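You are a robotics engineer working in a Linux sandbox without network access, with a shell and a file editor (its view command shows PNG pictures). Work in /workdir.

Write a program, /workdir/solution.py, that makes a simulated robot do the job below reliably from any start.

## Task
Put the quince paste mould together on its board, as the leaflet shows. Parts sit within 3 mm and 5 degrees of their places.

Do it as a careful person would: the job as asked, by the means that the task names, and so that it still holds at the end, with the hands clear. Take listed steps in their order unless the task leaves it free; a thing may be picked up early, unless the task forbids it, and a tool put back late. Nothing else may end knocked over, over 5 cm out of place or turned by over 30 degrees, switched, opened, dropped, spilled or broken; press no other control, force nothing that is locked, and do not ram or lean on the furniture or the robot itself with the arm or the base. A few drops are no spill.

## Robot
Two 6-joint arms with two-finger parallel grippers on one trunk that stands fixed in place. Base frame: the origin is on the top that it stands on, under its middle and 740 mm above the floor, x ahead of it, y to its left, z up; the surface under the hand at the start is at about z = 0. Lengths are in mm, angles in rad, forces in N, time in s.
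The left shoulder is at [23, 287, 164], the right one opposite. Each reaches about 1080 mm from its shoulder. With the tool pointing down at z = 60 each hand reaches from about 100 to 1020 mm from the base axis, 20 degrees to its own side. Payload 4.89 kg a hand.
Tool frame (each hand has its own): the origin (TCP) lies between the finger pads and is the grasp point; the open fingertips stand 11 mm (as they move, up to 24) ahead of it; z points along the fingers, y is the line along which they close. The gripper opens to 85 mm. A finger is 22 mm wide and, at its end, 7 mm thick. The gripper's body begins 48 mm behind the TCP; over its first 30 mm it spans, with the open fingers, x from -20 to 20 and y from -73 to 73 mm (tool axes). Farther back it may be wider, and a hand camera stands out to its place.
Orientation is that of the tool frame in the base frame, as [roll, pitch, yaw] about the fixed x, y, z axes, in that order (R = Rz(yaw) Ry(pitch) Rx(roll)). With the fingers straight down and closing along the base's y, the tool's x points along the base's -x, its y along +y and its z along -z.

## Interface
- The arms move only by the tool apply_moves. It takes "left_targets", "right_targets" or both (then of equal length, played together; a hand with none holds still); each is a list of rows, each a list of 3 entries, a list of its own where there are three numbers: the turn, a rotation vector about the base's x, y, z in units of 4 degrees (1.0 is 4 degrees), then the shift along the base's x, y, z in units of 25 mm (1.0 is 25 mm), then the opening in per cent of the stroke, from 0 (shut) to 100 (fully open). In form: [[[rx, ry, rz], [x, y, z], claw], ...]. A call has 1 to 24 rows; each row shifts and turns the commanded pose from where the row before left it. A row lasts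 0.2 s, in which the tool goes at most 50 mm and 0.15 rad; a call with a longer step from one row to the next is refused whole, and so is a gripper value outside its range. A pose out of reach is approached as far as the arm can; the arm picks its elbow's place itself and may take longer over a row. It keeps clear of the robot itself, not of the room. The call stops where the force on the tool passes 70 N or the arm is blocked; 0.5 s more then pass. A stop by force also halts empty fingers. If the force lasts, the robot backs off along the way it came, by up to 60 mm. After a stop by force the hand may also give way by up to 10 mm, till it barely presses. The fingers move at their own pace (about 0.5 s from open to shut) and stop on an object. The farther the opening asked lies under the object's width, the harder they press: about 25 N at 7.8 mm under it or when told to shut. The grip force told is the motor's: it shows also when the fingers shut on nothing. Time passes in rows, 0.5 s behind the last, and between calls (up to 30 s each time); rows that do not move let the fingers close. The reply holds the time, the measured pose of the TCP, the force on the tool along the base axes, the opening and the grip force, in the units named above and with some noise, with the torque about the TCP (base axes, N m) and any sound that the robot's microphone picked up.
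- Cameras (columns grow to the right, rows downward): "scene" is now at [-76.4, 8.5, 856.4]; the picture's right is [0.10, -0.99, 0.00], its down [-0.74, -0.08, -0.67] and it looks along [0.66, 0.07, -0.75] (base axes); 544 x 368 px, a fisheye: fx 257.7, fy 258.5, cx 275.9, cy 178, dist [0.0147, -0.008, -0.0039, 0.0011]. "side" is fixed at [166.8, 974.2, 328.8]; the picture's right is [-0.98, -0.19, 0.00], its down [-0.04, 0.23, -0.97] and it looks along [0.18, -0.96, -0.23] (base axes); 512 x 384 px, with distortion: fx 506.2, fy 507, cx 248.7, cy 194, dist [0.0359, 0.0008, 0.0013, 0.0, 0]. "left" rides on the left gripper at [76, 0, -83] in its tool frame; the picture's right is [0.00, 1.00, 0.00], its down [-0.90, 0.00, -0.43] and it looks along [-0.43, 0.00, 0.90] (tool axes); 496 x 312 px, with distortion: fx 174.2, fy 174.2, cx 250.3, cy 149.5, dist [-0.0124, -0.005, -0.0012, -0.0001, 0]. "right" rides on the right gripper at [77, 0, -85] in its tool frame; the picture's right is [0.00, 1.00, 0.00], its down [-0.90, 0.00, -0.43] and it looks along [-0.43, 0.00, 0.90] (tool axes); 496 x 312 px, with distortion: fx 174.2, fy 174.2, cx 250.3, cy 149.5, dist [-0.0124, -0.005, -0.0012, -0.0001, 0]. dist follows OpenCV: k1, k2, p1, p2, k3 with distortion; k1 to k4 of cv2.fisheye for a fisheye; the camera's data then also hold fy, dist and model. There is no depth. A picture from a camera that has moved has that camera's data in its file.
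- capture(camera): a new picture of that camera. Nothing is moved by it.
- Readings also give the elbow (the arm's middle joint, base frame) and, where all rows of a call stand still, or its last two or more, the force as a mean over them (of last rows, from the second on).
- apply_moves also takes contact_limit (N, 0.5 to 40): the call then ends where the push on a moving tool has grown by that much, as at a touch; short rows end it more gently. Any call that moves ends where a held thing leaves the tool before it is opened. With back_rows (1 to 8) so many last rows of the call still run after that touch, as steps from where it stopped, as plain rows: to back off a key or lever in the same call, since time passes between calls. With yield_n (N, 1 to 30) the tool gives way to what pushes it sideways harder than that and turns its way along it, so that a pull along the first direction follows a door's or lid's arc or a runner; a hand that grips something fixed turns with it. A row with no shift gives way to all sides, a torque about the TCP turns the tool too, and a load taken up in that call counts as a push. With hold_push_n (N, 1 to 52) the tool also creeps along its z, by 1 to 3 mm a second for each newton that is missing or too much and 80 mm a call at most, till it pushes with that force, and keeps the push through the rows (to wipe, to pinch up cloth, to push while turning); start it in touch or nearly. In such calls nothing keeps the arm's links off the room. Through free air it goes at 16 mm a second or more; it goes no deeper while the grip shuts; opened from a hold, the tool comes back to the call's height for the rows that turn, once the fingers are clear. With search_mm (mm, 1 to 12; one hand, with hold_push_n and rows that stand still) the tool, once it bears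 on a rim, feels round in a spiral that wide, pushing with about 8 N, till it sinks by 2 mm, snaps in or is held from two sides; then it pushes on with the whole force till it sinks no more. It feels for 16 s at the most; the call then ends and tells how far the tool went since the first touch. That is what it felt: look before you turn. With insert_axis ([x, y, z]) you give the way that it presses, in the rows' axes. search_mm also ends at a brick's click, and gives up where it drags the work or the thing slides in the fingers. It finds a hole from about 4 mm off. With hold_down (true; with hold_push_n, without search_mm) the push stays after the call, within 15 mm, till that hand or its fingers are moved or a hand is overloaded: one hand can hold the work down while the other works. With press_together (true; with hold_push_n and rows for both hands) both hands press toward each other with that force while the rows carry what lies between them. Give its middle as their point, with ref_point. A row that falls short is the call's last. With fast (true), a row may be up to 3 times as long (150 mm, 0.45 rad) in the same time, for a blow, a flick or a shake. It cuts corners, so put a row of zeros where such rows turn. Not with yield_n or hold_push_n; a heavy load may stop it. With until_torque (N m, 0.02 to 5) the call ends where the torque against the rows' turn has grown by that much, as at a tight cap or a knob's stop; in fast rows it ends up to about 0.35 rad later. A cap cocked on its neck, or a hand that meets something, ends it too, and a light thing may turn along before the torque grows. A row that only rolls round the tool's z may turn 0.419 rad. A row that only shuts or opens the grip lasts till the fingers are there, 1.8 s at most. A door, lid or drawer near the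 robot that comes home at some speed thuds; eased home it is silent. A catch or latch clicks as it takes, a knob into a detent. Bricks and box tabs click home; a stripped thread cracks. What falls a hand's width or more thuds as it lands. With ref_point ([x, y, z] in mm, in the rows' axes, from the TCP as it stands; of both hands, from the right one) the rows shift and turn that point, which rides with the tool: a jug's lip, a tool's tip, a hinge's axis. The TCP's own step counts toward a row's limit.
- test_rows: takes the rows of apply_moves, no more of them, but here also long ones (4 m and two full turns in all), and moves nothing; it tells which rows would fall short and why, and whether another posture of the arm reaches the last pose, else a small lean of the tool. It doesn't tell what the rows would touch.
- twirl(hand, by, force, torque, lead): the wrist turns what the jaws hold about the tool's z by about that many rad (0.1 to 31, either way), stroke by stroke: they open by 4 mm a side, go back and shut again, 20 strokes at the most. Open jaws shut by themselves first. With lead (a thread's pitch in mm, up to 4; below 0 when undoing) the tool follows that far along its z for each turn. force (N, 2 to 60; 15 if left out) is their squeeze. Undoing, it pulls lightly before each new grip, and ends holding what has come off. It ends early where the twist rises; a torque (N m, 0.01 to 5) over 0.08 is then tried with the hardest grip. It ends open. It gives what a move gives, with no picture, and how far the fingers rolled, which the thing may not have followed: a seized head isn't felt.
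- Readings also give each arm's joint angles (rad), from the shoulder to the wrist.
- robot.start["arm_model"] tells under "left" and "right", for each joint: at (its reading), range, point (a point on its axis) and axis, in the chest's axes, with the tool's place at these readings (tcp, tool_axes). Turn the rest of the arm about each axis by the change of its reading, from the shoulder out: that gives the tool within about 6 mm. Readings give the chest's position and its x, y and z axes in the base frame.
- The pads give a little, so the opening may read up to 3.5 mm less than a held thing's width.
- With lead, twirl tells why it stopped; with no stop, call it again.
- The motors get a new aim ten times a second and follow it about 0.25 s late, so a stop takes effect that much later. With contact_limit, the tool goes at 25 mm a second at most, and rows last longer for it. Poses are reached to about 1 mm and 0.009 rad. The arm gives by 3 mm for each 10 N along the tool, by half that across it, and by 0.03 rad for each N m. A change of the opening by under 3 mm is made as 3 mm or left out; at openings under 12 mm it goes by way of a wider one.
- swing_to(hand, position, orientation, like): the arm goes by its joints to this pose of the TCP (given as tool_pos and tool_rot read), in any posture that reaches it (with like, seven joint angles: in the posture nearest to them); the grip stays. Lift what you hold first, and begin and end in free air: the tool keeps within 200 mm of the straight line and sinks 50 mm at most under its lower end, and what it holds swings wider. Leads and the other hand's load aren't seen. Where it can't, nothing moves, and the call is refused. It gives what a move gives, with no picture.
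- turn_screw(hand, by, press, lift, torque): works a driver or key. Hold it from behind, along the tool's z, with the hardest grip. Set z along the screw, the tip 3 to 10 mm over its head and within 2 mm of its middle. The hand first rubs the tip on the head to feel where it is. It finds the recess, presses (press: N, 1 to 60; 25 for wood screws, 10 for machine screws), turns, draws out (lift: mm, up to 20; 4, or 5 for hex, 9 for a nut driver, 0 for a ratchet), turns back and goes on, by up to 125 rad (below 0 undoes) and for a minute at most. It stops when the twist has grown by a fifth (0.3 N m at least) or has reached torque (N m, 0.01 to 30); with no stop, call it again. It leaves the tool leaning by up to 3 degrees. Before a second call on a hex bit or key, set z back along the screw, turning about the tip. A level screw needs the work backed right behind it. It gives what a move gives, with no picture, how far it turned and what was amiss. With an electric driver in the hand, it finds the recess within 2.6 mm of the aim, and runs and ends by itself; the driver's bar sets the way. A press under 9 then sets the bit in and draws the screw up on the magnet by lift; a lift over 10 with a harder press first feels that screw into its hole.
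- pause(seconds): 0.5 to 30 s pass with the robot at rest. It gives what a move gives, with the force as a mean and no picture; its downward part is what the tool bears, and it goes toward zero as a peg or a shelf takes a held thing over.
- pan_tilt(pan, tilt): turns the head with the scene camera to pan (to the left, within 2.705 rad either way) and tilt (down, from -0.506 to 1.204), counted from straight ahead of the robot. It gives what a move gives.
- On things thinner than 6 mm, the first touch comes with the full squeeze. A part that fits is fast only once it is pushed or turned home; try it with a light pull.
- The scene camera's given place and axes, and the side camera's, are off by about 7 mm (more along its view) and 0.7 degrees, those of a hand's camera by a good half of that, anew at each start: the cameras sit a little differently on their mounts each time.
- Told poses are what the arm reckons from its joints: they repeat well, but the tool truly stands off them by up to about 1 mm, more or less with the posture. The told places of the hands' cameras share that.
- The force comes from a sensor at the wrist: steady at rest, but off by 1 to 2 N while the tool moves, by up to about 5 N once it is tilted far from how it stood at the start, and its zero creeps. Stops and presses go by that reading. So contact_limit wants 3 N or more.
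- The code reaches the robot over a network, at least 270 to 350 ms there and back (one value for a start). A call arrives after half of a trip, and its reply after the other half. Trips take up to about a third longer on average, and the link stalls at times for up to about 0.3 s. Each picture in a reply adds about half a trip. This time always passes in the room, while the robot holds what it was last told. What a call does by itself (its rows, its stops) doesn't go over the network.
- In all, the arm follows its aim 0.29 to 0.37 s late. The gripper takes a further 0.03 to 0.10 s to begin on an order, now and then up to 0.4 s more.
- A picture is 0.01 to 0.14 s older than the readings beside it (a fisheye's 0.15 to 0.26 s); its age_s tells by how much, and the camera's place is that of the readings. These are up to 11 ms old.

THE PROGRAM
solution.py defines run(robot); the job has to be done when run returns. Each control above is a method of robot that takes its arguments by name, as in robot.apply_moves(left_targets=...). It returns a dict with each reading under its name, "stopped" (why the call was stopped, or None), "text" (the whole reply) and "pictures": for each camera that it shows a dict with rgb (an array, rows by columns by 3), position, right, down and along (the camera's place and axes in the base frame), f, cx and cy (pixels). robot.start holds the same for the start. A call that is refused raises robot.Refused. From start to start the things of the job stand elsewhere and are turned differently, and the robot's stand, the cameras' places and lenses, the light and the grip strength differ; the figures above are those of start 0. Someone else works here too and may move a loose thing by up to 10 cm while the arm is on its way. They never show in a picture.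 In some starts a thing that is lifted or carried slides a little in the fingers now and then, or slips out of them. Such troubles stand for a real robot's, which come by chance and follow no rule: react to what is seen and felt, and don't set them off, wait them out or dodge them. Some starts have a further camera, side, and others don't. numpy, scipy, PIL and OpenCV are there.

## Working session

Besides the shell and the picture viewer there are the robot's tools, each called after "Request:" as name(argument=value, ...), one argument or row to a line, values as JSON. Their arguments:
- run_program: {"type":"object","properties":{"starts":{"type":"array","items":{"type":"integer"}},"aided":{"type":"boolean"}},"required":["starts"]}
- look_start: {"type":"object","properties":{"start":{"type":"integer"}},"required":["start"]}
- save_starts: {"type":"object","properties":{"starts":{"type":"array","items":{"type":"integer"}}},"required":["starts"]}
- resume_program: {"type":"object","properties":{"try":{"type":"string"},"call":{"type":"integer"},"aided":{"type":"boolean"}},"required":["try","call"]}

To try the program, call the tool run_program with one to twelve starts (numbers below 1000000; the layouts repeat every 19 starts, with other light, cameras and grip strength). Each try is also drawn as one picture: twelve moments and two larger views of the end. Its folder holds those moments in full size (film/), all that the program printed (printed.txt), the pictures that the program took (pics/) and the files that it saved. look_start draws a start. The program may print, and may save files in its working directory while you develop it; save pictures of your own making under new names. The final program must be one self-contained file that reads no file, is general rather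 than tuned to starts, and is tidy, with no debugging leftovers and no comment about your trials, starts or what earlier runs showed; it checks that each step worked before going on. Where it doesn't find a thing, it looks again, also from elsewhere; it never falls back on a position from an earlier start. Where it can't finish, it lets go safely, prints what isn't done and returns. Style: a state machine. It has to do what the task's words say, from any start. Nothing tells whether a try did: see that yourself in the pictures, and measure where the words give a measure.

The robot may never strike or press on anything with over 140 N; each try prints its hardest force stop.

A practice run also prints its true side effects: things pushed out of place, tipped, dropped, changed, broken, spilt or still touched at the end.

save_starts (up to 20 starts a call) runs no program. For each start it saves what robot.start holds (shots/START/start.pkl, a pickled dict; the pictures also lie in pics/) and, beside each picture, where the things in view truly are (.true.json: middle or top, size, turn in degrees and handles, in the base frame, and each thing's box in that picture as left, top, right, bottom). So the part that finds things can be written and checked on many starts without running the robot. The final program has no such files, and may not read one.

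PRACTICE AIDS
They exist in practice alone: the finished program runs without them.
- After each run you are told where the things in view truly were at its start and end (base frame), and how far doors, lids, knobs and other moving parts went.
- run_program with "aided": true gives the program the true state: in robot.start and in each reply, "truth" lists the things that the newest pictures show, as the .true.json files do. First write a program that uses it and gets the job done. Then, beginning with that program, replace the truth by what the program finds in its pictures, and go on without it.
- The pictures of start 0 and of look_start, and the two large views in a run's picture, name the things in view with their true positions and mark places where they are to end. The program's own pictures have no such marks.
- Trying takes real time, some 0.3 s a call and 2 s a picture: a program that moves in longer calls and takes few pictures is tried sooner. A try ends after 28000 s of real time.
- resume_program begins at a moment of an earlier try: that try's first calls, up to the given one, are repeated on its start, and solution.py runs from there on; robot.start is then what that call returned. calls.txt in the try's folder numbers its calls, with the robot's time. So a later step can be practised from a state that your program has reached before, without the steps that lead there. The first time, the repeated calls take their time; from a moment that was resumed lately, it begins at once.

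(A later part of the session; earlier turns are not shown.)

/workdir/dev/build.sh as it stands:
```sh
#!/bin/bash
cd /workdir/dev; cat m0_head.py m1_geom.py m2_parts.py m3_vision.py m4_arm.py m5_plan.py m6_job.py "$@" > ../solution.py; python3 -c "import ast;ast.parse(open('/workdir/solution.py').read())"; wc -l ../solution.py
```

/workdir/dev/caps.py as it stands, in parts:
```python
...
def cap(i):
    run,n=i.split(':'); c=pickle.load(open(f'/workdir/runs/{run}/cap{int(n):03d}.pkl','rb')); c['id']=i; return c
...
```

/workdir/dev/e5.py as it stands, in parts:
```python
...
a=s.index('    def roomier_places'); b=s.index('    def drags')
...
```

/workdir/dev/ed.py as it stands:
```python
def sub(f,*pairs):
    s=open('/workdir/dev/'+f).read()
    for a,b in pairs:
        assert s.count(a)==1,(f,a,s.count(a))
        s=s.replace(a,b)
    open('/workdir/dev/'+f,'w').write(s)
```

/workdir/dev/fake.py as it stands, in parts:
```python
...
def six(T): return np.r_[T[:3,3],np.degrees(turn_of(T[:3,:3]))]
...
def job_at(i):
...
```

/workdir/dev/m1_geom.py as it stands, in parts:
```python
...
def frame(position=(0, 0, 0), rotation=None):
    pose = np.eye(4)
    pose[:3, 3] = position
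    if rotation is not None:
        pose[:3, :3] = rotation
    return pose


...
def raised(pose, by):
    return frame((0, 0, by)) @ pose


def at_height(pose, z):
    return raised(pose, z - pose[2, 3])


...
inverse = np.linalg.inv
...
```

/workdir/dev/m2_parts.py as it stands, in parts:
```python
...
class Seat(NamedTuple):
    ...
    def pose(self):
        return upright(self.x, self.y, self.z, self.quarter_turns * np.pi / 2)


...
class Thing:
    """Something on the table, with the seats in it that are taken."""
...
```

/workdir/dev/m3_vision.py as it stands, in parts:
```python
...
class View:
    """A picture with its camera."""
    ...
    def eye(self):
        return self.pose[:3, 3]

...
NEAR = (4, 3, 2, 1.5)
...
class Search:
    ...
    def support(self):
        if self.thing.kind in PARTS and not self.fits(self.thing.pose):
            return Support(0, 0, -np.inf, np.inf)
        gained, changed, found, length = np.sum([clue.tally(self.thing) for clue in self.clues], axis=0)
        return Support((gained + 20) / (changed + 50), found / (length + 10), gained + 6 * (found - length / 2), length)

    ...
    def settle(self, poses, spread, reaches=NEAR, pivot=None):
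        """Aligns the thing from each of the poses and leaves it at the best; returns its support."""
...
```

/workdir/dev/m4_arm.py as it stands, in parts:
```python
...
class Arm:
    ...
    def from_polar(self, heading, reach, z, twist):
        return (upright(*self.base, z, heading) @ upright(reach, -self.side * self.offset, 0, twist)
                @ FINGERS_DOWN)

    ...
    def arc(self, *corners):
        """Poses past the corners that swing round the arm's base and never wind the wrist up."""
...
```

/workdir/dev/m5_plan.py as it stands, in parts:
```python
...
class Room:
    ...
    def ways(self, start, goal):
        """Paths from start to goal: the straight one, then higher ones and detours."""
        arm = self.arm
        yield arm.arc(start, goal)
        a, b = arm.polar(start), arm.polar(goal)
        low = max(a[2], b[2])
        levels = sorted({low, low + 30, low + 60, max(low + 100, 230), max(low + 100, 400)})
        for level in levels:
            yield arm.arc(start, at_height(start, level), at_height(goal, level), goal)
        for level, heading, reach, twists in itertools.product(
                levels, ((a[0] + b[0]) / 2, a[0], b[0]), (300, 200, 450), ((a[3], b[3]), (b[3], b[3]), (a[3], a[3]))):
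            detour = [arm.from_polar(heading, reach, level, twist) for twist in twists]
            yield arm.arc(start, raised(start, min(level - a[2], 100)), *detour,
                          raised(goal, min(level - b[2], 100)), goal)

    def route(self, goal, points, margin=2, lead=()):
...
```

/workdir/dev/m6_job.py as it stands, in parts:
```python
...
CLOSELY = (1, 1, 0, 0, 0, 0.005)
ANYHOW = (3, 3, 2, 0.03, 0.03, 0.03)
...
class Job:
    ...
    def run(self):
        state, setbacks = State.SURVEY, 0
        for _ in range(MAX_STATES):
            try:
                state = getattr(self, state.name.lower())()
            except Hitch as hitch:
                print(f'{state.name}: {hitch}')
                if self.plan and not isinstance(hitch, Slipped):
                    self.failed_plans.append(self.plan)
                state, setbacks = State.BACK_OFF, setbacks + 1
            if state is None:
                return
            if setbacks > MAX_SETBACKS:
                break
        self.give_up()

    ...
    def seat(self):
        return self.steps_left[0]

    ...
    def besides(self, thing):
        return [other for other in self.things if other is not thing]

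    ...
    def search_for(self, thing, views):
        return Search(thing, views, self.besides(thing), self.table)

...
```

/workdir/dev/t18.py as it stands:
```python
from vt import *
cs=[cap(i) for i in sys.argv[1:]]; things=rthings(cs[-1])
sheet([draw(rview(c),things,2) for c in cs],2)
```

```bash
cd /workdir; grep -B6 -A1 -E "HITCH Hitch" runs/031_start157/log.txt | cut -c1-420 | head -24; for r in 154 155 158; do echo == $r; grep -B6 -E "HITCH Hitch\('the (wall|left)" runs/031_start$r/log.txt | cut -c1-200; done; grep -hE "lid n=4|DROP" runs/031*/log.txt | cut -c1-150
```

```text
285   test_rows right hand would fall short: row 17 (row 17: the arm would meet the robot's body; short by 3.0 mm and 0.017 rad; no clear posture reaches the last pose from here; it does with the tool turned by [-0.0
333   cap 35 right
333   wall n=1 v=1 c=0.37 e=0.84 m=211 x=56 at [170.2 -10.2 212.5] d [ 0.8  0.3 -0.7  0.   0.  -0. ] err [ 0.2 -0.2  0.5] tilt 80
333   wall n=5 v=1 c=-0.08 e=0.64 m=41 x=53 at [170.5  -9.5 208.7] d [ 0.2  0.3  0.2  0.   0.  -0. ] err [ 0.5  0.5 -3.3] tilt 80
339   shut 8.0 [-4.8, 5.4, 0.2]
342   go failed from [160.  -28.9 236.6 -62.7 106.8  36.5] to [123.7 -94.9 280.1 -62.7 106.8  36.5] at [160.  -28.9 236.6 -62.7 106.8  36.5] n 1 [-0.2, -0.9, 0.1] oached as far as the arm can: row 1 (row 1: the arm would meet the robot's body; short by 44.0 mm and 0.0 rad) right joints allow a turn about the tool's z of: [0.0, -2.967] chest position: [0.0, 0.1, 163.9] chest axes: [[1.0, 0.0, 0.0], [0.0, 1.0, 0.0], [0
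342 HITCH Hitch('the right hand fell short') ['hand_over:1156', '_go2:1692', 'go:777']
342 BACK_OFF
--
872   plan left 14.1 top False w 69.0 [  45.6    0.   -15.3   31.3   -0.  -177.3] tilt 20 lean 0
872 PICK
886   cap 87 left
886   lid n=1 v=1 c=0.96 e=0.85 m=24033 x=498 at [514.3  13.1  17.1] d [0.6 0.7 1.9 0.3 0.1 0.2] 
886   lid n=1 v=3 c=0.96 e=0.82 m=45869 x=1370 at [514.5  13.4  17. ] d [-0.3 -0.4  0.2 -0.5 -0.  -0. ] 
891   shut 0.0 [1.0, -1.4, -1.0]
893 HITCH Hitch('the left hand has missed its part') ['pick:1129', '_s3:1721', 'shut_on:795']
893 BACK_OFF
== 154
296   test_rows left hand would fall short: row 23, 24 (row 23: the arm would meet the robot's body; short by 27.0 mm and 0.0 rad; another posture of the arm reaches the last pose)
296   test_rows left hand would fall short: row 23, 24 (row 23: the arm would meet the robot's body; short by 28.0 mm and 0.0 rad; another posture of the arm reaches the last pose)
296   test_rows left hand would fall short: row 23, 24 (row 23: the arm would meet the robot's body; short by 29.0 mm and 0.0 rad; another posture of the arm reaches the last pose)
335   cap 35 right
335   wall n=1 v=1 c=0.57 e=0.78 m=179 x=50 at [168.8  19.7 130.7] d [ 0.5 -0.4 -0.5 -0.  -0.   0. ] err [0.8 1.7 0.7] tilt 80
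335   wall n=5 v=1 c=0.41 e=0.84 m=191 x=51 at [168.8  19.7 129.3] d [ 2.1 -0.4 -0.8 -0.   0.   0.1] err [ 0.8  1.7 -0.7] tilt 80
335 HITCH Hitch('the wall sits askew in the fingers') ['hand_over:1150', 'measure_hold:1400']
== 155
325   test_rows left hand would fall short: row 24 (row 24: the arm would meet the robot's body; short by 4.0 mm and 0.017 rad; no clear posture reaches the last pose from here; it does with the tool 
325   test_rows left hand would fall short: row 24 (row 24: the arm would meet the robot's body; short by 3.0 mm and 0.0 rad; no clear posture reaches the last pose from here; it does with the tool tu
370   cap 35 right
370   wall n=1 v=1 c=0.42 e=0.81 m=253 x=55 at [159.6 -20.4 211. ] d [-0.7  0.1 -0.7  0.  -0.   0. ] err [ 0.6 -0.4  0. ] tilt 80
370   wall n=5 v=1 c=0.42 e=0.81 m=242 x=50 at [159.5 -18.7 210. ] d [-3.   0.2  0.7  0.  -0.1  0. ] err [ 0.5  1.3 -1. ] tilt 80
375   shut 0.0 [-0.7, 0.8, 2.5]
376 HITCH Hitch('the left hand has missed its part') ['hand_over:1153', '_s3:1721', 'shut_on:795']
== 158
345   wall n=5 v=1 c=0.60 e=0.80 m=488 x=50 at [351.8  20.  128.4] d [ 2.8 -1.4 -0.1 -0.   0.1  0.2] err [ 0.8 -2.  -0.6] tilt 80
351   shut 8.1 [-0.6, 1.7, -1.0]
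362 INSERT
370   cap 35 right
370   wall n=1 v=1 c=0.38 e=0.51 m=326 x=37 at [208.9 -80.  142.1] d [-1.6  0.1 -1.  -0.   0.  -0. ] err [-1.1  1.   1.1] tilt 179
370   wall n=5 v=1 c=0.59 e=0.59 m=426 x=41 at [211.9 -80.7 131.5] d [ 1.4 -0.5 -8.6 -0.  -0.1 -0. ] err [ 1.9  0.3 -9.5] tilt 179
370 HITCH Hitch('the wall sits askew in the fingers') ['insert:1166', 'measure_hold:1400']
679   lid n=4 v=5 c=0.91 e=0.89 m=30830 x=1457 at [606.7 365.   19.9] d [-0.   0.   0.1  0.  -0.1  0. ] err [-0.3  1.   0.9] tilt 0
716   DROP lid 10 19 [487.7 129.4 201.7]
746   lid n=4 v=5 c=0.94 e=0.93 m=37161 x=1692 at [466.1 162.3  25.4] d [  0.   -0.   -0.1   0.1   0.2 180. ] err [0.1 1.3 0.4] tilt 11
790   DROP lid 0 8 [469.3 158.  172.8]
812   lid n=4 v=5 c=0.94 e=0.93 m=36685 x=1587 at [461.7 156.7  19.5] d [   0.1   -0.1    0.2   -0.7   -1.  -180. ] err [-0.3  0.7  0.5] tilt 0
695   DROP lid 22 30 [378.   37.1 271.4]
717   lid n=4 v=5 c=0.93 e=0.91 m=32195 x=1692 at [426.5  45.8  66. ] d [ 0.1  0.   0.1 -0.  -0.   0. ] err [0.5 0.8 1. ] tilt 39
751   DROP lid 3 14 [409.4  26.7 172.3]
774   lid n=4 v=5 c=0.93 e=0.88 m=33211 x=1613 at [425.   41.9  66.4] d [  0.3   0.    0.2  -0.1  -0.  180. ] err [1.  0.9 0.4] tilt 39
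583   DROP lid 10 24 [449.6 159.2 172.4]
614   lid n=4 v=5 c=0.92 e=0.91 m=37927 x=1627 at [432.2 177.9  19.6] d [ 0.  -0.  -0.1 -0.1  0.   0. ] err [ 1.2 -1.1  0.6] tilt 0
650   DROP lid 6 16 [407.7  93.6 172.9]
672   lid n=4 v=5 c=0.93 e=0.91 m=38557 x=1737 at [410.4 127.3  30.5] d [-0.1  0.   0.1  0.  -0.1  0.1] err [ 1.4 -0.7  0.5] tilt 22
679   DROP lid 6 17 [545.6 151.8 171.8]
701   lid n=4 v=5 c=0.92 e=0.91 m=36533 x=1600 at [552.7 172.4  19.6] d [   0.    -0.    -0.    -0.1   -0.8 -180. ] err [-1.3  0.4  0.6] tilt 0
752   DROP lid 10 13 [408.8 -57.8 172.6]
773   lid n=4 v=5 c=0.96 e=0.86 m=35885 x=1976 at [479.6 -10.1  19.4] d [ 0.1 -0.2 -0.6 -1.1 -0.2 -0. ] err [-0.4  1.9 -1.6] tilt 151
842   lid n=4 v=5 c=0.95 e=0.79 m=41121 x=2265 at [514.6  13.1  17.5] d [  0.    0.7  -0.3  -0.   -3.  179.9] 
917   lid n=4 v=5 c=0.95 e=0.83 m=37797 x=2360 at [539.4  27.7  17.5] d [ 0.1  0.4 -1.3  1.8 -0.4  0. ] err [-0.6  1.7 -1.5] tilt 180
740   DROP lid 23 31 [211.4   1.6 400.2]
758   lid n=4 v=4 c=0.93 e=0.92 m=24984 x=1379 at [229.    8.5 109.9] d [-0.  -0.  -0.1 -0.  -0.   0. ] err [ 1.  -0.5  0.9] tilt 1
802   DROP lid 0 1 [210.7   1.2 171.8]
820   lid n=4 v=4 c=0.93 e=0.92 m=25169 x=1380 at [227.7   8.5 110. ] d [ -0.   -0.   -0.   -0.    0.1 180. ] err [ 0.7 -0.5  1. ] tilt 1
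682   DROP lid 12 32 [553.2 142.3 399.1]
717   lid n=4 v=5 c=0.92 e=0.95 m=34626 x=1487 at [561.3 164.1  19.8] d [   0.    -0.1    0.1   -0.1   -1.3 -180. ] err [-0.7  0.1  0.8] tilt 0
756   DROP lid 15 21 [331.1   7.4 310.2]
779   lid n=4 v=5 c=0.94 e=0.90 m=37139 x=1540 at [333.2   3.6 108.8] d [ 0.   0.  -0.   0.1  0.   0. ] err [-0.8 -0.4  0.8] tilt 6
```

```bash
cd /workdir/dev; cat > e11.py <<'EOF'
from ed import sub
sub('m5_plan.py',
('''        """Paths from start to goal: the straight one, then higher ones and detours."""''',
 '''        """Paths from start to goal: the straight one, higher ones, detours and, last, very high ones."""'''),
("""        levels = sorted({low, low + 30, low + 60, max(low + 100, 230), max(low + 100, 400)})
        for level in levels:
            yield arm.arc(start, at_height(start, level), at_height(goal, level), goal)
        for level, heading, reach, twists in itertools.product(
                levels, ((a[0] + b[0]) / 2, a[0], b[0]), (300, 200, 450), ((a[3], b[3]), (b[3], b[3]), (a[3], a[3]))):
            detour = [arm.from_polar(heading, reach, level, twist) for twist in twists]
            yield arm.arc(start, raised(start, min(level - a[2], 100)), *detour,
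                          raised(goal, min(level - b[2], 100)), goal)
""","""        detours = list(itertools.product(((a[0] + b[0]) / 2, a[0], b[0]), (450, 300, 200),
                                         ((a[3], b[3]), (b[3], b[3]), (a[3], a[3]))))
        for levels in ((low, low + 30, low + 60, max(low + 100, 230)), (max(low + 130, 400),)):
            for level in levels:
                yield arm.arc(start, at_height(start, level), at_height(goal, level), goal)
            for level, (heading, reach, twists) in itertools.product(levels, detours):
                detour = [arm.from_polar(heading, reach, level, twist) for twist in twists]
                yield arm.arc(start, raised(start, min(level - a[2], 100)), *detour,
                              raised(goal, min(level - b[2], 100)), goal)
"""))
sub('m6_job.py',("            except Hitch as hitch:\n                print(f'{state.name}","            except (Hitch, ValueError) as hitch:\n                print(f'{state.name}"))
EOF
python3 e11.py; ./build.sh d7_dev.py
```

```text
1707 ../solution.py
```

Request:
run_program(
  starts=[160,161,162,163,164,165,166,167,168,169,170,178],
  aided=true,
)

```text
start 160: the program ran to its end; ended at 580 s after 386 calls; force stops 0; side effects: none; picture: runs/032_start160/film.png
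truly, at the start (base frame, mm): mould side middle [405.0, 283.0, 47.0], turned -85.0 degrees; mould side middle [341.0, 278.0, 47.0], turned 95.0 degrees; cross wall middle [203.0, -201.0, 43.0], turned 2.0 degrees; cross wall middle [205.0, -251.0, 43.0], turned 2.0 degrees; cross wall middle [208.0, -301.0, 43.0], turned 2.0 degrees; dark tie bar middle [304.0, -333.0, 21.0], turned -89.0 degrees; dark tie bar middle [395.0, -327.0, 21.0], turned -43.0 degrees; mould lid middle [571.0, 376.0, 19.0], turned 21.0 degrees; leaflet middle [592.0, -32.0, 133.0], turned -89.0 degrees; mould board middle [360.0, -50.0, 17.0], turned -90.0 degrees; short rack middle [205.0, -251.0, 13.0], turned 2.0 degrees
truly, at the end (base frame, mm): mould side middle [319.0, -49.0, 55.0], turned 90.0 degrees; mould side middle [402.0, -49.0, 55.0], turned -90.0 degrees; cross wall middle [361.0, -50.0, 59.0], turned 0.0 degrees; cross wall middle [361.0, -130.0, 59.0], turned 0.0 degrees; cross wall middle [361.0, 31.0, 59.0], turned 0.0 degrees; dark tie bar middle [361.0, 63.0, 87.0], turned 0.0 degrees; dark tie bar middle [361.0, -161.0, 87.0], turned 0.0 degrees; mould lid middle [361.0, -50.0, 103.0], turned -90.0 degrees
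The mould is together.

start 161: the program ran to its end; ended at 575 s after 391 calls; force stops 0; side effects: none; picture: runs/032_start161/film.png
truly, at the start (base frame, mm): mould side middle [410.0, 336.0, 47.0], turned -69.0 degrees; mould side middle [350.0, 313.0, 47.0], turned 111.0 degrees; cross wall middle [350.0, -243.0, 43.0], turned 1.0 degrees; cross wall middle [351.0, -293.0, 43.0], turned 1.0 degrees; cross wall middle [352.0, -343.0, 43.0], turned 1.0 degrees; dark tie bar middle [528.0, -197.0, 21.0], turned -125.0 degrees; dark tie bar middle [525.0, -378.0, 21.0], turned 133.0 degrees; mould lid middle [609.0, 349.0, 19.0], turned 37.0 degrees; leaflet middle [684.0, -50.0, 133.0], turned -90.0 degrees; short rack middle [351.0, -293.0, 13.0], turned 1.0 degrees; mould board middle [360.0, 0.0, 17.0], turned -90.0 degrees; long rack middle [380.0, 325.0, 13.0], turned -69.0 degrees
truly, at the end (base frame, mm): mould side middle [319.0, 0.0, 55.0], turned 90.0 degrees; mould side middle [402.0, 0.0, 55.0], turned -90.0 degrees; cross wall middle [361.0, 0.0, 59.0], turned 0.0 degrees; cross wall middle [361.0, -80.0, 59.0], turned 0.0 degrees; cross wall middle [361.0, 80.0, 59.0], turned 0.0 degrees; dark tie bar middle [360.0, -112.0, 87.0], turned 180.0 degrees; dark tie bar middle [361.0, 111.0, 87.0], turned -180.0 degrees; mould lid middle [361.0, -1.0, 103.0], turned -90.0 degrees
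The mould is together.

start 162: the program ran to its end; ended at 645 s after 403 calls; force stops 0; side effects: none; picture: runs/032_start162/film.png
truly, at the start (base frame, mm): mould side middle [340.0, 391.0, 47.0], turned -103.0 degrees; mould side middle [278.0, 405.0, 47.0], turned 77.0 degrees; cross wall middle [208.0, -233.0, 43.0], turned -14.0 degrees; cross wall middle [196.0, -281.0, 43.0], turned -14.0 degrees; cross wall middle [184.0, -330.0, 43.0], turned -14.0 degrees; dark tie bar middle [371.0, 22.0, 21.0], turned 92.0 degrees; dark tie bar middle [402.0, -253.0, 21.0], turned -88.0 degrees; mould lid middle [455.0, 466.0, 19.0], turned 92.0 degrees; long rack middle [309.0, 398.0, 13.0], turned -103.0 degrees
truly, at the end (base frame, mm): mould side middle [218.0, 52.0, 55.0], turned 90.0 degrees; mould side middle [301.0, 52.0, 55.0], turned -90.0 degrees; cross wall middle [259.0, 52.0, 59.0], turned 0.0 degrees; cross wall middle [260.0, 132.0, 59.0], turned 0.0 degrees; cross wall middle [259.0, -28.0, 59.0], turned 180.0 degrees; dark tie bar middle [260.0, 164.0, 87.0], turned -180.0 degrees; dark tie bar middle [259.0, -59.0, 87.0], turned 180.0 degrees; mould lid middle [260.0, 52.0, 103.0], turned -90.0 degrees
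The mould is together.

start 163: the program ran to its end; ended at 613 s after 367 calls; force stops 0; side effects: none; picture: runs/032_start163/film.png
truly, at the start (base frame, mm): mould side middle [301.0, 366.0, 47.0], turned -101.0 degrees; mould side middle [238.0, 379.0, 47.0], turned 79.0 degrees; cross wall middle [236.0, -220.0, 43.0], turned 26.0 degrees; cross wall middle [258.0, -265.0, 43.0], turned 26.0 degrees; cross wall middle [280.0, -310.0, 43.0], turned 26.0 degrees; dark tie bar middle [84.0, -117.0, 21.0], turned -58.0 degrees; dark tie bar middle [412.0, -317.0, 21.0], turned -82.0 degrees; mould lid middle [469.0, 331.0, 19.0], turned 139.0 degrees; leaflet middle [542.0, -4.0, 133.0], turned -96.0 degrees; mould board middle [260.0, 50.0, 17.0], turned -90.0 degrees
truly, at the end (base frame, mm): mould side middle [290.0, -69.0, 40.0], turned -56.0 degrees; mould side middle [145.0, -77.0, 6.0], turned 102.0 degrees; cross wall middle [222.0, -128.0, 13.0], turned 0.0 degrees; cross wall middle [242.0, -179.0, 22.0], turned -11.0 degrees; cross wall middle [280.0, -314.0, 43.0], turned 27.0 degrees; dark tie bar middle [64.0, -127.0, 7.0], turned -63.0 degrees; dark tie bar middle [412.0, -317.0, 21.0], turned -82.0 degrees; mould lid middle [469.0, 331.0, 19.0], turned 139.0 degrees
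INSERT: the right hand has lost its part
INSERT: the wall sits askew in the fingers
PICK: the hand has touched something on its way to the wall
PICK: the hand has touched something on its way to the wall
PICK: the hand has touched something on its way to the wall
Not in place: wall, wall, bar, bar, lid

start 164: the program ran to its end; ended at 595 s after 384 calls; force stops 0; side effects: none; picture: runs/032_start164/film.png
truly, at the start (base frame, mm): mould side middle [339.0, 265.0, 47.0], turned -86.0 degrees; mould side middle [276.0, 261.0, 47.0], turned 94.0 degrees; cross wall middle [231.0, -259.0, 43.0], turned 31.0 degrees; cross wall middle [258.0, -302.0, 43.0], turned 31.0 degrees; cross wall middle [284.0, -345.0, 43.0], turned 31.0 degrees; dark tie bar middle [221.0, -130.0, 21.0], turned 118.0 degrees; dark tie bar middle [418.0, -407.0, 21.0], turned -38.0 degrees; mould lid middle [636.0, 284.0, 19.0], turned 130.0 degrees; leaflet middle [559.0, -98.0, 133.0], turned -93.0 degrees; mould board middle [360.0, -50.0, 17.0], turned -90.0 degrees; long rack middle [307.0, 263.0, 13.0], turned -86.0 degrees; short rack middle [258.0, -302.0, 13.0], turned 31.0 degrees
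truly, at the end (base frame, mm): mould side middle [402.0, -50.0, 55.0], turned -90.0 degrees; mould side middle [319.0, -50.0, 55.0], turned 90.0 degrees; cross wall middle [360.0, -50.0, 59.0], turned 0.0 degrees; cross wall middle [360.0, -131.0, 59.0], turned 0.0 degrees; cross wall middle [360.0, 30.0, 59.0], turned 0.0 degrees; dark tie bar middle [360.0, -163.0, 87.0], turned 0.0 degrees; dark tie bar middle [360.0, 62.0, 87.0], turned 0.0 degrees; mould lid middle [360.0, -51.0, 103.0], turned 90.0 degrees
The mould is together.

start 165: the program ran to its end; ended at 573 s after 391 calls; force stops 0; side effects: none; picture: runs/032_start165/film.png
truly, at the start (base frame, mm): mould side middle [280.0, 213.0, 47.0], turned -94.0 degrees; mould side middle [217.0, 218.0, 47.0], turned 86.0 degrees; cross wall middle [285.0, -296.0, 43.0], turned -4.0 degrees; cross wall middle [282.0, -346.0, 43.0], turned -4.0 degrees; cross wall middle [278.0, -396.0, 43.0], turned -4.0 degrees; dark tie bar middle [169.0, -299.0, 21.0], turned 133.0 degrees; dark tie bar middle [308.0, -507.0, 21.0], turned 53.0 degrees; mould lid middle [421.0, 215.0, 19.0], turned -167.0 degrees; mould board middle [310.0, -100.0, 17.0], turned -90.0 degrees; leaflet middle [582.0, -208.0, 133.0], turned -86.0 degrees; long rack middle [249.0, 216.0, 13.0], turned -94.0 degrees
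truly, at the end (base frame, mm): mould side middle [269.0, -100.0, 55.0], turned 90.0 degrees; mould side middle [352.0, -100.0, 55.0], turned -90.0 degrees; cross wall middle [311.0, -100.0, 59.0], turned 0.0 degrees; cross wall middle [311.0, -20.0, 59.0], turned 0.0 degrees; cross wall middle [311.0, -180.0, 59.0], turned 0.0 degrees; dark tie bar middle [311.0, -212.0, 87.0], turned 0.0 degrees; dark tie bar middle [310.0, 12.0, 87.0], turned -180.0 degrees; mould lid middle [310.0, -101.0, 103.0], turned 90.0 degrees
The mould is together.

start 166: the program ran to its end; ended at 613 s after 427 calls; force stops 0; side effects: none; picture: runs/032_start166/film.png
truly, at the start (base frame, mm): mould side middle [382.0, 316.0, 47.0], turned -83.0 degrees; mould side middle [319.0, 308.0, 47.0], turned 97.0 degrees; cross wall middle [235.0, -203.0, 43.0], turned 34.0 degrees; cross wall middle [262.0, -245.0, 43.0], turned 34.0 degrees; cross wall middle [290.0, -286.0, 43.0], turned 34.0 degrees; dark tie bar middle [433.0, -96.0, 21.0], turned 62.0 degrees; dark tie bar middle [445.0, -294.0, 21.0], turned 132.0 degrees; mould lid middle [535.0, 305.0, 19.0], turned -108.0 degrees; leaflet middle [634.0, -50.0, 133.0], turned -90.0 degrees; mould board middle [310.0, 0.0, 17.0], turned -90.0 degrees; long rack middle [350.0, 312.0, 13.0], turned -83.0 degrees; short rack middle [262.0, -245.0, 13.0], turned 34.0 degrees
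truly, at the end (base frame, mm): mould side middle [269.0, 1.0, 55.0], turned 90.0 degrees; mould side middle [352.0, 1.0, 55.0], turned -90.0 degrees; cross wall middle [311.0, 1.0, 59.0], turned 180.0 degrees; cross wall middle [311.0, -79.0, 59.0], turned 0.0 degrees; cross wall middle [311.0, 81.0, 59.0], turned 0.0 degrees; dark tie bar middle [310.0, -112.0, 87.0], turned 0.0 degrees; dark tie bar middle [310.0, 113.0, 87.0], turned -180.0 degrees; mould lid middle [310.0, 1.0, 103.0], turned 90.0 degrees
PICK: the right hand has lost its part
The mould is together.

start 167: the program ran to its end; ended at 633 s after 422 calls; force stops 0; side effects: none; picture: runs/032_start167/film.png
truly, at the start (base frame, mm): mould side middle [333.0, 368.0, 47.0], turned -119.0 degrees; mould side middle [277.0, 400.0, 47.0], turned 61.0 degrees; cross wall middle [178.0, -206.0, 43.0], turned 36.0 degrees; cross wall middle [208.0, -247.0, 43.0], turned 36.0 degrees; cross wall middle [238.0, -287.0, 43.0], turned 36.0 degrees; dark tie bar middle [568.0, -295.0, 21.0], turned 34.0 degrees; dark tie bar middle [471.0, -243.0, 21.0], turned -74.0 degrees; mould lid middle [522.0, 378.0, 19.0], turned 38.0 degrees; leaflet middle [650.0, -7.0, 133.0], turned -97.0 degrees; mould board middle [360.0, 50.0, 17.0], turned -90.0 degrees
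truly, at the end (base frame, mm): mould side middle [319.0, 51.0, 55.0], turned 90.0 degrees; mould side middle [402.0, 51.0, 55.0], turned -90.0 degrees; cross wall middle [360.0, 51.0, 59.0], turned 180.0 degrees; cross wall middle [361.0, 131.0, 59.0], turned 180.0 degrees; cross wall middle [361.0, -29.0, 59.0], turned 0.0 degrees; dark tie bar middle [361.0, -61.0, 87.0], turned 0.0 degrees; dark tie bar middle [360.0, 163.0, 87.0], turned 0.0 degrees; mould lid middle [360.0, 50.0, 103.0], turned -90.0 degrees
INSERT: the left hand has no clear way
The mould is together.

start 168: the program ran to its end; ended at 590 s after 389 calls; force stops 0; side effects: none; picture: runs/032_start168/film.png
truly, at the start (base frame, mm): mould side middle [344.0, 350.0, 47.0], turned -100.0 degrees; mould side middle [281.0, 360.0, 47.0], turned 80.0 degrees; cross wall middle [179.0, -227.0, 43.0], turned 11.0 degrees; cross wall middle [189.0, -276.0, 43.0], turned 11.0 degrees; cross wall middle [199.0, -325.0, 43.0], turned 11.0 degrees; dark tie bar middle [430.0, -107.0, 21.0], turned 73.0 degrees; dark tie bar middle [372.0, -249.0, 21.0], turned -137.0 degrees; mould lid middle [501.0, 356.0, 19.0], turned 151.0 degrees; leaflet middle [618.0, -37.0, 133.0], turned -89.0 degrees; mould board middle [310.0, 0.0, 17.0], turned -90.0 degrees; long rack middle [313.0, 355.0, 13.0], turned -100.0 degrees
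truly, at the end (base frame, mm): mould side middle [269.0, 0.0, 55.0], turned 90.0 degrees; mould side middle [352.0, 0.0, 55.0], turned -90.0 degrees; cross wall middle [311.0, -1.0, 59.0], turned 0.0 degrees; cross wall middle [311.0, 80.0, 59.0], turned 0.0 degrees; cross wall middle [310.0, -80.0, 59.0], turned 180.0 degrees; dark tie bar middle [311.0, 112.0, 87.0], turned -180.0 degrees; dark tie bar middle [311.0, -113.0, 87.0], turned 180.0 degrees; mould lid middle [311.0, -1.0, 103.0], turned 90.0 degrees
The mould is together.

start 169: the program ran to its end; ended at 588 s after 392 calls; force stops 0; side effects: none; picture: runs/032_start169/film.png
truly, at the start (base frame, mm): mould side middle [379.0, 385.0, 47.0], turned -109.0 degrees; mould side middle [319.0, 405.0, 47.0], turned 71.0 degrees; cross wall middle [217.0, -149.0, 43.0], turned -2.0 degrees; cross wall middle [215.0, -199.0, 43.0], turned -2.0 degrees; cross wall middle [213.0, -249.0, 43.0], turned -2.0 degrees; dark tie bar middle [389.0, -132.0, 21.0], turned 178.0 degrees; dark tie bar middle [342.0, -310.0, 21.0], turned -66.0 degrees; mould lid middle [547.0, 402.0, 19.0], turned 3.0 degrees; leaflet middle [658.0, -23.0, 133.0], turned -84.0 degrees; mould board middle [360.0, 50.0, 17.0], turned -90.0 degrees
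truly, at the end (base frame, mm): mould side middle [318.0, 50.0, 55.0], turned 90.0 degrees; mould side middle [402.0, 50.0, 55.0], turned -90.0 degrees; cross wall middle [360.0, 50.0, 59.0], turned 0.0 degrees; cross wall middle [360.0, 130.0, 59.0], turned 0.0 degrees; cross wall middle [360.0, -30.0, 59.0], turned 0.0 degrees; dark tie bar middle [359.0, -61.0, 87.0], turned 180.0 degrees; dark tie bar middle [360.0, 162.0, 87.0], turned 0.0 degrees; mould lid middle [361.0, 50.0, 103.0], turned -90.0 degrees
The mould is together.

start 170: the program ran to its end; ended at 632 s after 428 calls; force stops 0; side effects: none; picture: runs/032_start170/film.png
truly, at the start (base frame, mm): mould side middle [251.0, 273.0, 47.0], turned -78.0 degrees; mould side middle [189.0, 259.0, 47.0], turned 102.0 degrees; cross wall middle [207.0, -327.0, 43.0], turned 16.0 degrees; cross wall middle [220.0, -375.0, 43.0], turned 16.0 degrees; cross wall middle [234.0, -423.0, 43.0], turned 16.0 degrees; dark tie bar middle [410.0, -441.0, 21.0], turned 53.0 degrees; dark tie bar middle [154.0, -140.0, 21.0], turned 88.0 degrees; mould lid middle [422.0, 324.0, 19.0], turned 174.0 degrees; leaflet middle [553.0, -106.0, 133.0], turned -96.0 degrees; mould board middle [310.0, -50.0, 17.0], turned -90.0 degrees; short rack middle [220.0, -375.0, 13.0], turned 16.0 degrees
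truly, at the end (base frame, mm): mould side middle [269.0, -49.0, 55.0], turned 90.0 degrees; mould side middle [353.0, -49.0, 55.0], turned -90.0 degrees; cross wall middle [311.0, -49.0, 59.0], turned -180.0 degrees; cross wall middle [311.0, 31.0, 59.0], turned -180.0 degrees; cross wall middle [311.0, -129.0, 59.0], turned -180.0 degrees; dark tie bar middle [311.0, -161.0, 87.0], turned 0.0 degrees; dark tie bar middle [311.0, 63.0, 87.0], turned -180.0 degrees; mould lid middle [311.0, -49.0, 103.0], turned 90.0 degrees
The mould is together.

start 178: the program ran to its end; ended at 578 s after 374 calls; force stops 0; side effects: none; picture: runs/032_start178/film.png
truly, at the start (base frame, mm): mould side middle [297.0, 312.0, 47.0], turned -84.0 degrees; mould side middle [234.0, 305.0, 47.0], turned 96.0 degrees; cross wall middle [164.0, -258.0, 43.0], turned 36.0 degrees; cross wall middle [194.0, -298.0, 43.0], turned 36.0 degrees; cross wall middle [223.0, -339.0, 43.0], turned 36.0 degrees; dark tie bar middle [148.0, 23.0, 21.0], turned 134.0 degrees; dark tie bar middle [438.0, -280.0, 21.0], turned -107.0 degrees; mould lid middle [619.0, 221.0, 19.0], turned -149.0 degrees; leaflet middle [616.0, -102.0, 133.0], turned -85.0 degrees; mould board middle [310.0, 0.0, 17.0], turned -90.0 degrees
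truly, at the end (base frame, mm): mould side middle [268.0, 0.0, 55.0], turned 90.0 degrees; mould side middle [352.0, 0.0, 55.0], turned -90.0 degrees; cross wall middle [310.0, 0.0, 59.0], turned -180.0 degrees; cross wall middle [310.0, 80.0, 59.0], turned -180.0 degrees; cross wall middle [310.0, -80.0, 59.0], turned -180.0 degrees; dark tie bar middle [310.0, 112.0, 87.0], turned 180.0 degrees; dark tie bar middle [310.0, -112.0, 87.0], turned 180.0 degrees; mould lid middle [310.0, -1.0, 103.0], turned 90.0 degrees
The mould is together.
```

```bash
cd /workdir; awk '$1>215' runs/032_start163/log.txt | cut -c1-260 | head -70; grep -B8 -A3 "HITCH" runs/032_start167/log.txt | cut -c1-250
```

```text
220   cap 25 right
220   leaflet n=1 v=2 c=0.54 e=0.88 m=17133 x=394 at [520.5  -3.8 132.6] d [ 2.5  0.3  0.2 -0.  -0.   0.1] 
220   short_rack n=1 v=2 c=0.87 e=0.85 m=12937 x=854 at [ 257.6 -264.3   36.5] d [-1.1  7.3  0.   0.   0.   1.5] 
220   bar n=1 v=2 c=0.72 e=0.91 m=1938 x=209 at [ 410.9 -316.    21. ] d [-7.4 -7.1  0.   0.   0.  -0.2] err [-1.1  1.   0. ] tilt 0
220   wall n=1 v=2 c=0.56 e=0.88 m=651 x=143 at [ 236.3 -219.3   42.5] d [-0.   0.3 -0.   0.1 -0.2 -0. ] err [ 0.3  0.7 -0.5] tilt 0
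220   plan right 1.5 top True w 8.0 [  0.    0.   54.4   0.  180.    0. ] tilt 0 lean 0
220 PICK
226   cap 26 right
226   wall n=1 v=1 c=0.56 e=0.77 m=470 x=118 at [ 236.3 -220.7   42.3] d [ 0.4  1.4 -0.1  0.2  0.3 -0.1] err [ 0.3 -0.7 -0.7] tilt 0
226   wall n=1 v=3 c=0.59 e=0.77 m=985 x=262 at [ 236.6 -219.7   41.5] d [-0.4 -1.2 -0.8 -0.8 -0.5 -0.1] err [ 0.6  0.3 -1.5] tilt 0
232   shut 7.9 [-0.1, -0.7, 0.5]
236 INSERT
240   cap 27 right
240   wall n=1 v=1 c=0.65 e=0.66 m=369 x=80 at [259.8  51.  142.6] d [ 0.2 -0.4  0.4  0.  -0.  -0. ] err [ 0.8 -0.  -1.4] tilt 0
240   wall n=5 v=1 c=0.64 e=0.53 m=295 x=81 at [259.7  51.1 139.4] d [ 0.1 -0.2  0.1 -0.   0.   0. ] err [ 0.7  0.1 -4.6] tilt 0
240   board n=1 v=1 c=0.89 e=0.91 m=24612 x=1118 at [259.6  50.6  45. ] d [ 0.2  0.2  0.   0.   0.  -0.1] 
245   move {'contact_limit': 5} stopped in row 10 (right hand): the force on the tool changed by as much as was asked; the commanded pose now lies on the row's line, as far along as the tool got [259.8  51.2 140.6] [-0.8, -0.4, 0.4] 7.9 
258   move {'hold_push_n': 10, 'insert_axis': [0, 0, -1]} None [261.3  51.3  81.5] [-0.2, -0.4, 15.2] 7.9 
258   lowered wall True [ 1.9  0.5 -0.6] slid -0.4
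261 CHECK
265   cap 28 right
268   cap 29 right
268   board n=1 v=2 c=0.90 e=0.84 m=38353 x=2717 at [259.2  51.1  45. ] d [-0.5 -0.4  0.   0.   0.   0. ] 
268   wall n=1 v=2 c=0.84 e=0.88 m=635 x=88 at [259.1  51.5  58.2] d [-0.   0.4 -0.3 -0.1 -0.1 -0.3] err [-1.9  0.5 -0.8] tilt 0
268 CHOOSE
268   plan right 1.8 top True w 8.0 [  0.    0.   54.4   0.  180.    0. ] tilt 0 lean 0
268 INSPECT
276   cap 30 right
280   cap 31 right
280   wall n=1 v=2 c=0.62 e=0.84 m=630 x=141 at [ 257.9 -264.9   41.8] d [-0.1  0.6 -0.7 -0.2  0.1  0.2] err [-0.1  0.1 -1.2] tilt 0
280   plan right 1.8 top True w 8.0 [  0.    0.   54.4   0.  180.    0. ] tilt 0 lean 0
280 PICK
287   cap 32 right
287   wall n=1 v=1 c=0.58 e=0.76 m=471 x=118 at [ 258.  -265.8   42.4] d [ 0.2  0.9  0.6  0.   0.2 -0. ] err [ 0.  -0.8 -0.6] tilt 0
287   wall n=1 v=3 c=0.61 e=0.84 m=1112 x=260 at [ 258.2 -265.2   41.4] d [-0.4 -0.6 -1.  -0.5 -0.1 -0. ] err [ 0.2 -0.2 -1.6] tilt 0
293   shut 7.9 [-0.7, -0.2, 0.0]
296 INSERT
300   cap 33 right
300   wall n=1 v=1 c=0.68 e=0.76 m=422 x=83 at [258.6 -29.3 143.3] d [-0.7 -0.1  0.6  0.   0.  -0. ] err [-0.4 -0.3 -0.7] tilt 0
300   wall n=5 v=1 c=0.68 e=0.71 m=403 x=88 at [259.2 -29.3 140.3] d [-0.1 -0.1  0.6  0.   0.  -0. ] err [ 0.2 -0.3 -3.7] tilt 0
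300   board n=1 v=1 c=0.91 e=0.89 m=24613 x=1078 at [259.5  50.9  45. ] d [0.2 0.4 0.  0.  0.  0. ] 
306   move {'contact_limit': 5} stopped in row 14 (right hand): the held thing left the tool; the commanded pose is now the measured one [259.9 -29.  129.8] [-0.6, 0.1, 0.7] 0.0 
306 HITCH Slipped('the right hand has lost its part') ['insert:1172', '_l:1677', 'lower:1582', 'feel:781', 'play:766', 'send:752', 'check_hold:745']
306 BACK_OFF
309 SEARCH
315   cap 34 right
318   cap 35 right
322   cap 36 right
325   cap 37 right
335   cap 38 right
335   lid n=1 v=5 c=0.74 e=0.74 m=912 x=136 at [469.2 333.1  19. ] d [ 2.3 -0.9  0.   0.   0.   1.6] err [0.2 2.1 0. ] tilt 0
335   bar n=1 v=5 c=0.59 e=0.91 m=635 x=120 at [ 411.  -316.4   21. ] d [-0.4 -0.   0.   0.   0.   0.3] err [-1.   0.6  0. ] tilt 0
335   wall n=48 v=5 c=0.70 e=0.84 m=1519 x=395 at [259.6 -24.8  58.9] d [ 0.9  8.2  0.6  7.3 -1.4  0.6] err [-0.4  4.2 -0.1] tilt 0
335   wall n=4 v=5 c=0.70 e=0.85 m=1534 x=388 at [258.7 -24.7  58.7] d [  -0.9   -0.1   60.8 -179.7    0.4    0.2] err [-1.3  4.3 -0.3] tilt 0
335   cpu 11.1
335 CHOOSE
335   plan right 1.0 top True w 8.0 [  0.    0.   54.4   0.  180.    0. ] tilt 8 lean 0
335 INSPECT
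356   cap 39 right
360   cap 40 right
360   long_rack n=1 v=2 c=0.90 e=0.95 m=9681 x=616 at [268.  374.4  13. ] d [ 0.8  1.8  0.   0.   0.  -0.1] 
360   bar n=1 v=2 c=0.66 e=0.87 m=1208 x=184 at [ 409.8 -314.7   21. ] d [1.5 0.9 0.  0.  0.  0.6] err [-2.2  2.3  0. ] tilt 0
360   wall n=1 v=2 c=0.68 e=0.78 m=601 x=160 at [259.  -24.3  58.7] d [ 0.3 -0.3  0.1 -0.   0.1  0.6] err [-1.   4.7 -0.3] tilt 0
360   wall n=1 v=2 c=0.67 e=0.82 m=636 x=160 at [258.7 -24.4  59.6] d [ 0.1 -0.4 -0.8 -0.1 -0.2  0.4] err [-1.3  4.6  0.6] tilt 0
360   plan right 1.0 top True w 8.0 [  0.    0.   54.4   0.  180.    0. ] tilt 8 lean 0
360 PICK
366   cap 41 right
366   wall n=1 v=1 c=0.85 e=0.82 m=580 x=82 at [258.8 -25.5  59.5] d [ 0.   1.2 -0.1  0.2  0.  -0.2] err [-1.2  3.5  0.5] tilt 0
366   wall n=1 v=3 c=0.80 e=0.76 m=1101 x=236 at [259.2 -25.1  58.6] d [ 0.2 -0.3  0.9  0.   0.4  0. ] err [-0.8  3.9 -0.4] tilt 0
373   shut 9.9 [0.2, -3.0, 0.8]
119   side n=1 v=1 c=0.71 e=0.89 m=3239 x=285 at [277.2 400.   46.7] d [ 0.   0.6 -0.3 -0.2 -0.2 -0. ] err [ 0.2  0.  -0.3] tilt 0
119   plan left 3.1 top True w 12.0 [ 12.    0.   60.4 180.    0.    0. ] tilt 0 lean 0
119 PICK
126   cap 14 left
126   side n=1 v=1 c=0.77 e=0.94 m=4442 x=364 at [277.3 400.2  46.8] d [ 0.4 -0.2  0.1 -0.4 -0.3 -0. ] err [ 0.3  0.2 -0.2] tilt 0
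126   side n=1 v=2 c=0.75 e=0.93 m=7683 x=650 at [277.3 400.2  46.7] d [-0.1 -0.  -0.1 -0.   0.1 -0. ] err [ 0.3  0.2 -0.3] tilt 0
133   shut 12.0 [0.0, -0.8, 0.6]
136 INSERT
136 HITCH NoWay('the left hand has no clear way') ['insert:1165', 'travel:1553', 'route:902']
136 BACK_OFF
144   move {'contact_limit': 6} stopped in row 9 (left hand): the force on the tool changed by as much as was asked; the commanded pose now lies on the row's line, as far along as the tool got [445.7 460.5  60.7] [0.4, -0.2, 1.7] 12.0 
147 SEARCH
```

View /workdir/runs/032_start163/film.png

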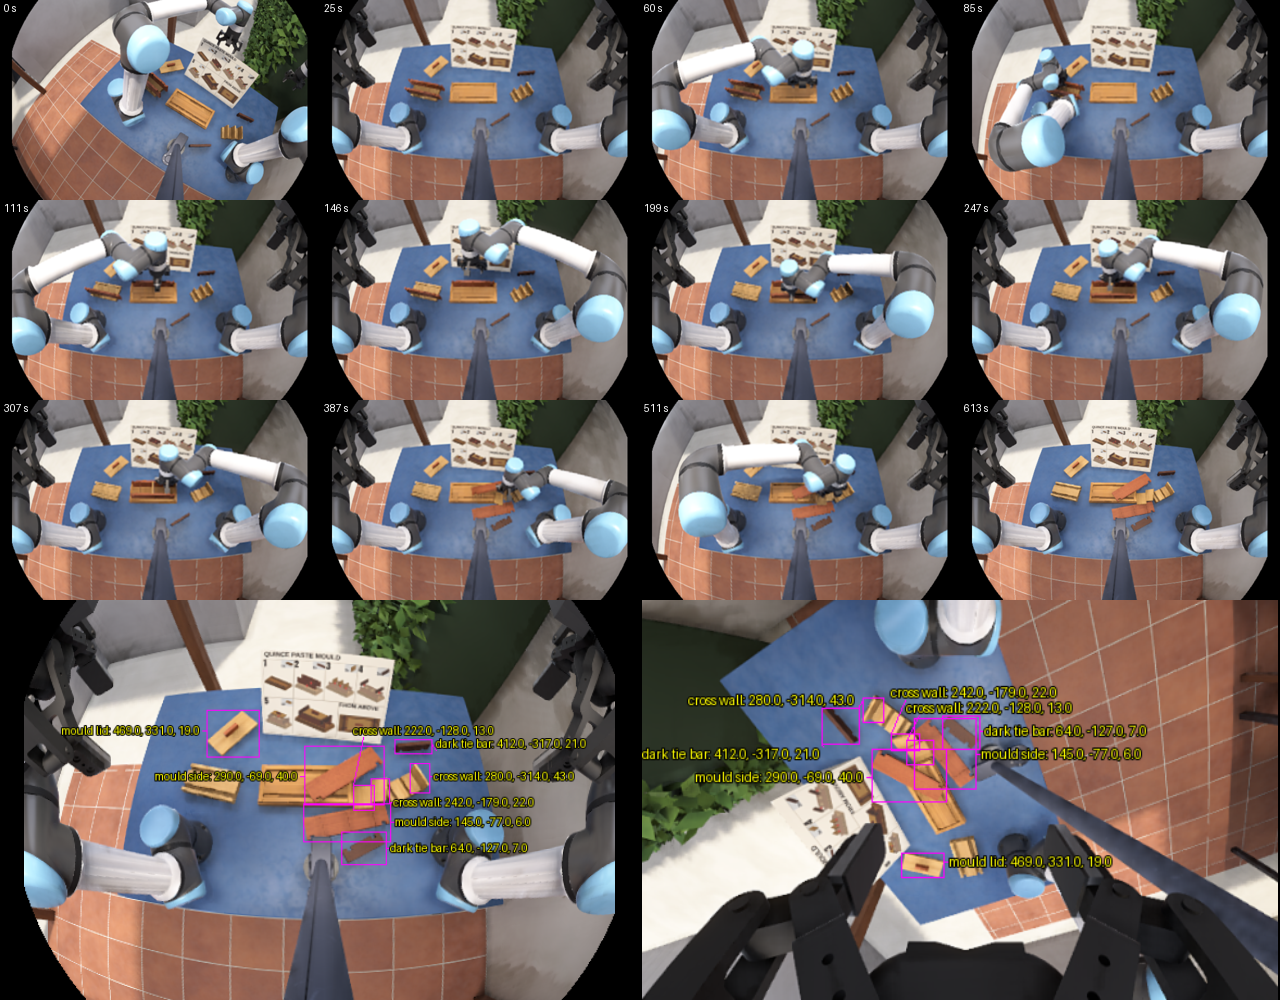

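```bash
cd /workdir/dev; awk '$1>=373 && $1<392' ../runs/032_start163/log.txt | cut -c1-220; cat > t29.py <<'EOF'
from fake import *
def tool(c): h=c['cam']; return frame(c[h+'_tool_pos'],Rotation.from_euler('xyz',c[h+'_tool_rot']).as_matrix())
run='032_start163'
for ids in ([34,35,36,37,38],[39,40]):
    cs=[cap(f'{run}:{i}') for i in ids]; j=job_at(f'{run}:38'); j.things=j.besides(j.part); part=Thing('wall',np.eye(4))
    views=[View(c,c['mount'][c['cam']],tool(c),c[c['cam']+'_width']) for c in cs]
    s=j.search_for(part,views); seat=j.board.pose@j.seat.pose; part.pose=seat; print('seat',s.support(),part.middle)
    for sp,re in ((CLOSELY,NEAR),(ANYHOW,NEAR),(ANYHOW,(6,*NEAR)),(ANYHOW,(2,1.5))):
        r=s.settle([seat],sp,re); print(sp,re,np.round(r,2),six(inverse(seat)@part.pose))
EOF
python3 t29.py; python3 t18.py 032_start163:35 032_start163:36 032_start163:39 032_start163:41
```

```text
373   shut 9.9 [0.2, -3.0, 0.8]
376 INSERT
378   cap 42 right
378   wall n=1 v=1 c=0.67 e=0.28 m=149 x=80 at [259.2 -29.3 143.1] d [ 0.3 -0.2  0.3  0.   0.  -0. ] err [-0.8  0.7 -0.9] tilt 2
378   wall n=5 v=1 c=0.67 e=0.28 m=143 x=80 at [260.5 -29.3 141.9] d [ 1.7 -0.1  2.   0.  -0.1 -0. ] err [ 0.5  0.7 -2.1] tilt 2
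378 HITCH Hitch('the wall sits askew in the fingers') ['insert:1167', 'measure_hold:1401']
378 BACK_OFF
386   move {'contact_limit': 6} stopped in row 7 (right hand): the force on the tool changed by as much as was asked; the commanded pose now lies on the row's line, as far along as the tool got [ 249.8 -149.5   62.1] [-0
389 SEARCH
seat Support(colours=np.float64(0.7434889598392397), edges=np.float64(0.8023449101082912), merit=np.float64(1168.7475744194358), extent=np.float64(225.87736642906853)) [259.5 -29.1  58.5]
(1, 1, 0, 0, 0, 0.005) (4, 3, 2, 1.5) [   0.8    0.9 1344.5  201.7] [0.3 0.8 0.  0.  0.  0.1]
(3, 3, 2, 0.03, 0.03, 0.03) (4, 3, 2, 1.5) [   0.8    0.9 1362.1  208. ] [ 0.4  0.8 -0.  -0.1  0.2  0.3]
(3, 3, 2, 0.03, 0.03, 0.03) (6, 4, 3, 2, 1.5) [   0.8    0.9 1387.9  227.2] [-1.   0.5 -0.  -0.3 -0.2  0.3]
(3, 3, 2, 0.03, 0.03, 0.03) (2, 1.5) [   0.8    0.9 1360.4  208. ] [ 0.4  0.8 -0.1 -0.1  0.2  0.3]
seat Support(colours=np.float64(0.7305470572577583), edges=np.float64(0.7101306684385861), merit=np.float64(458.4767409195819), extent=np.float64(95.39506455009024)) [259.5 -29.1  58.5]
(1, 1, 0, 0, 0, 0.005) (4, 3, 2, 1.5) [  0.8   0.9 560.5  85. ] [-0.5  0.8  0.   0.   0.  -0. ]
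(3, 3, 2, 0.03, 0.03, 0.03) (4, 3, 2, 1.5) [  0.8   0.8 704.  163.3] [-1.   0.9  0.7  0.  -0.1 -0.3]
(3, 3, 2, 0.03, 0.03, 0.03) (6, 4, 3, 2, 1.5) [  0.8   0.8 705.1 163.3] [-1.   0.9  0.7  0.  -0.1 -0.3]
(3, 3, 2, 0.03, 0.03, 0.03) (2, 1.5) [  0.8   0.8 701.9 163.3] [-0.9  0.9  0.6  0.  -0.1 -0.2]
```

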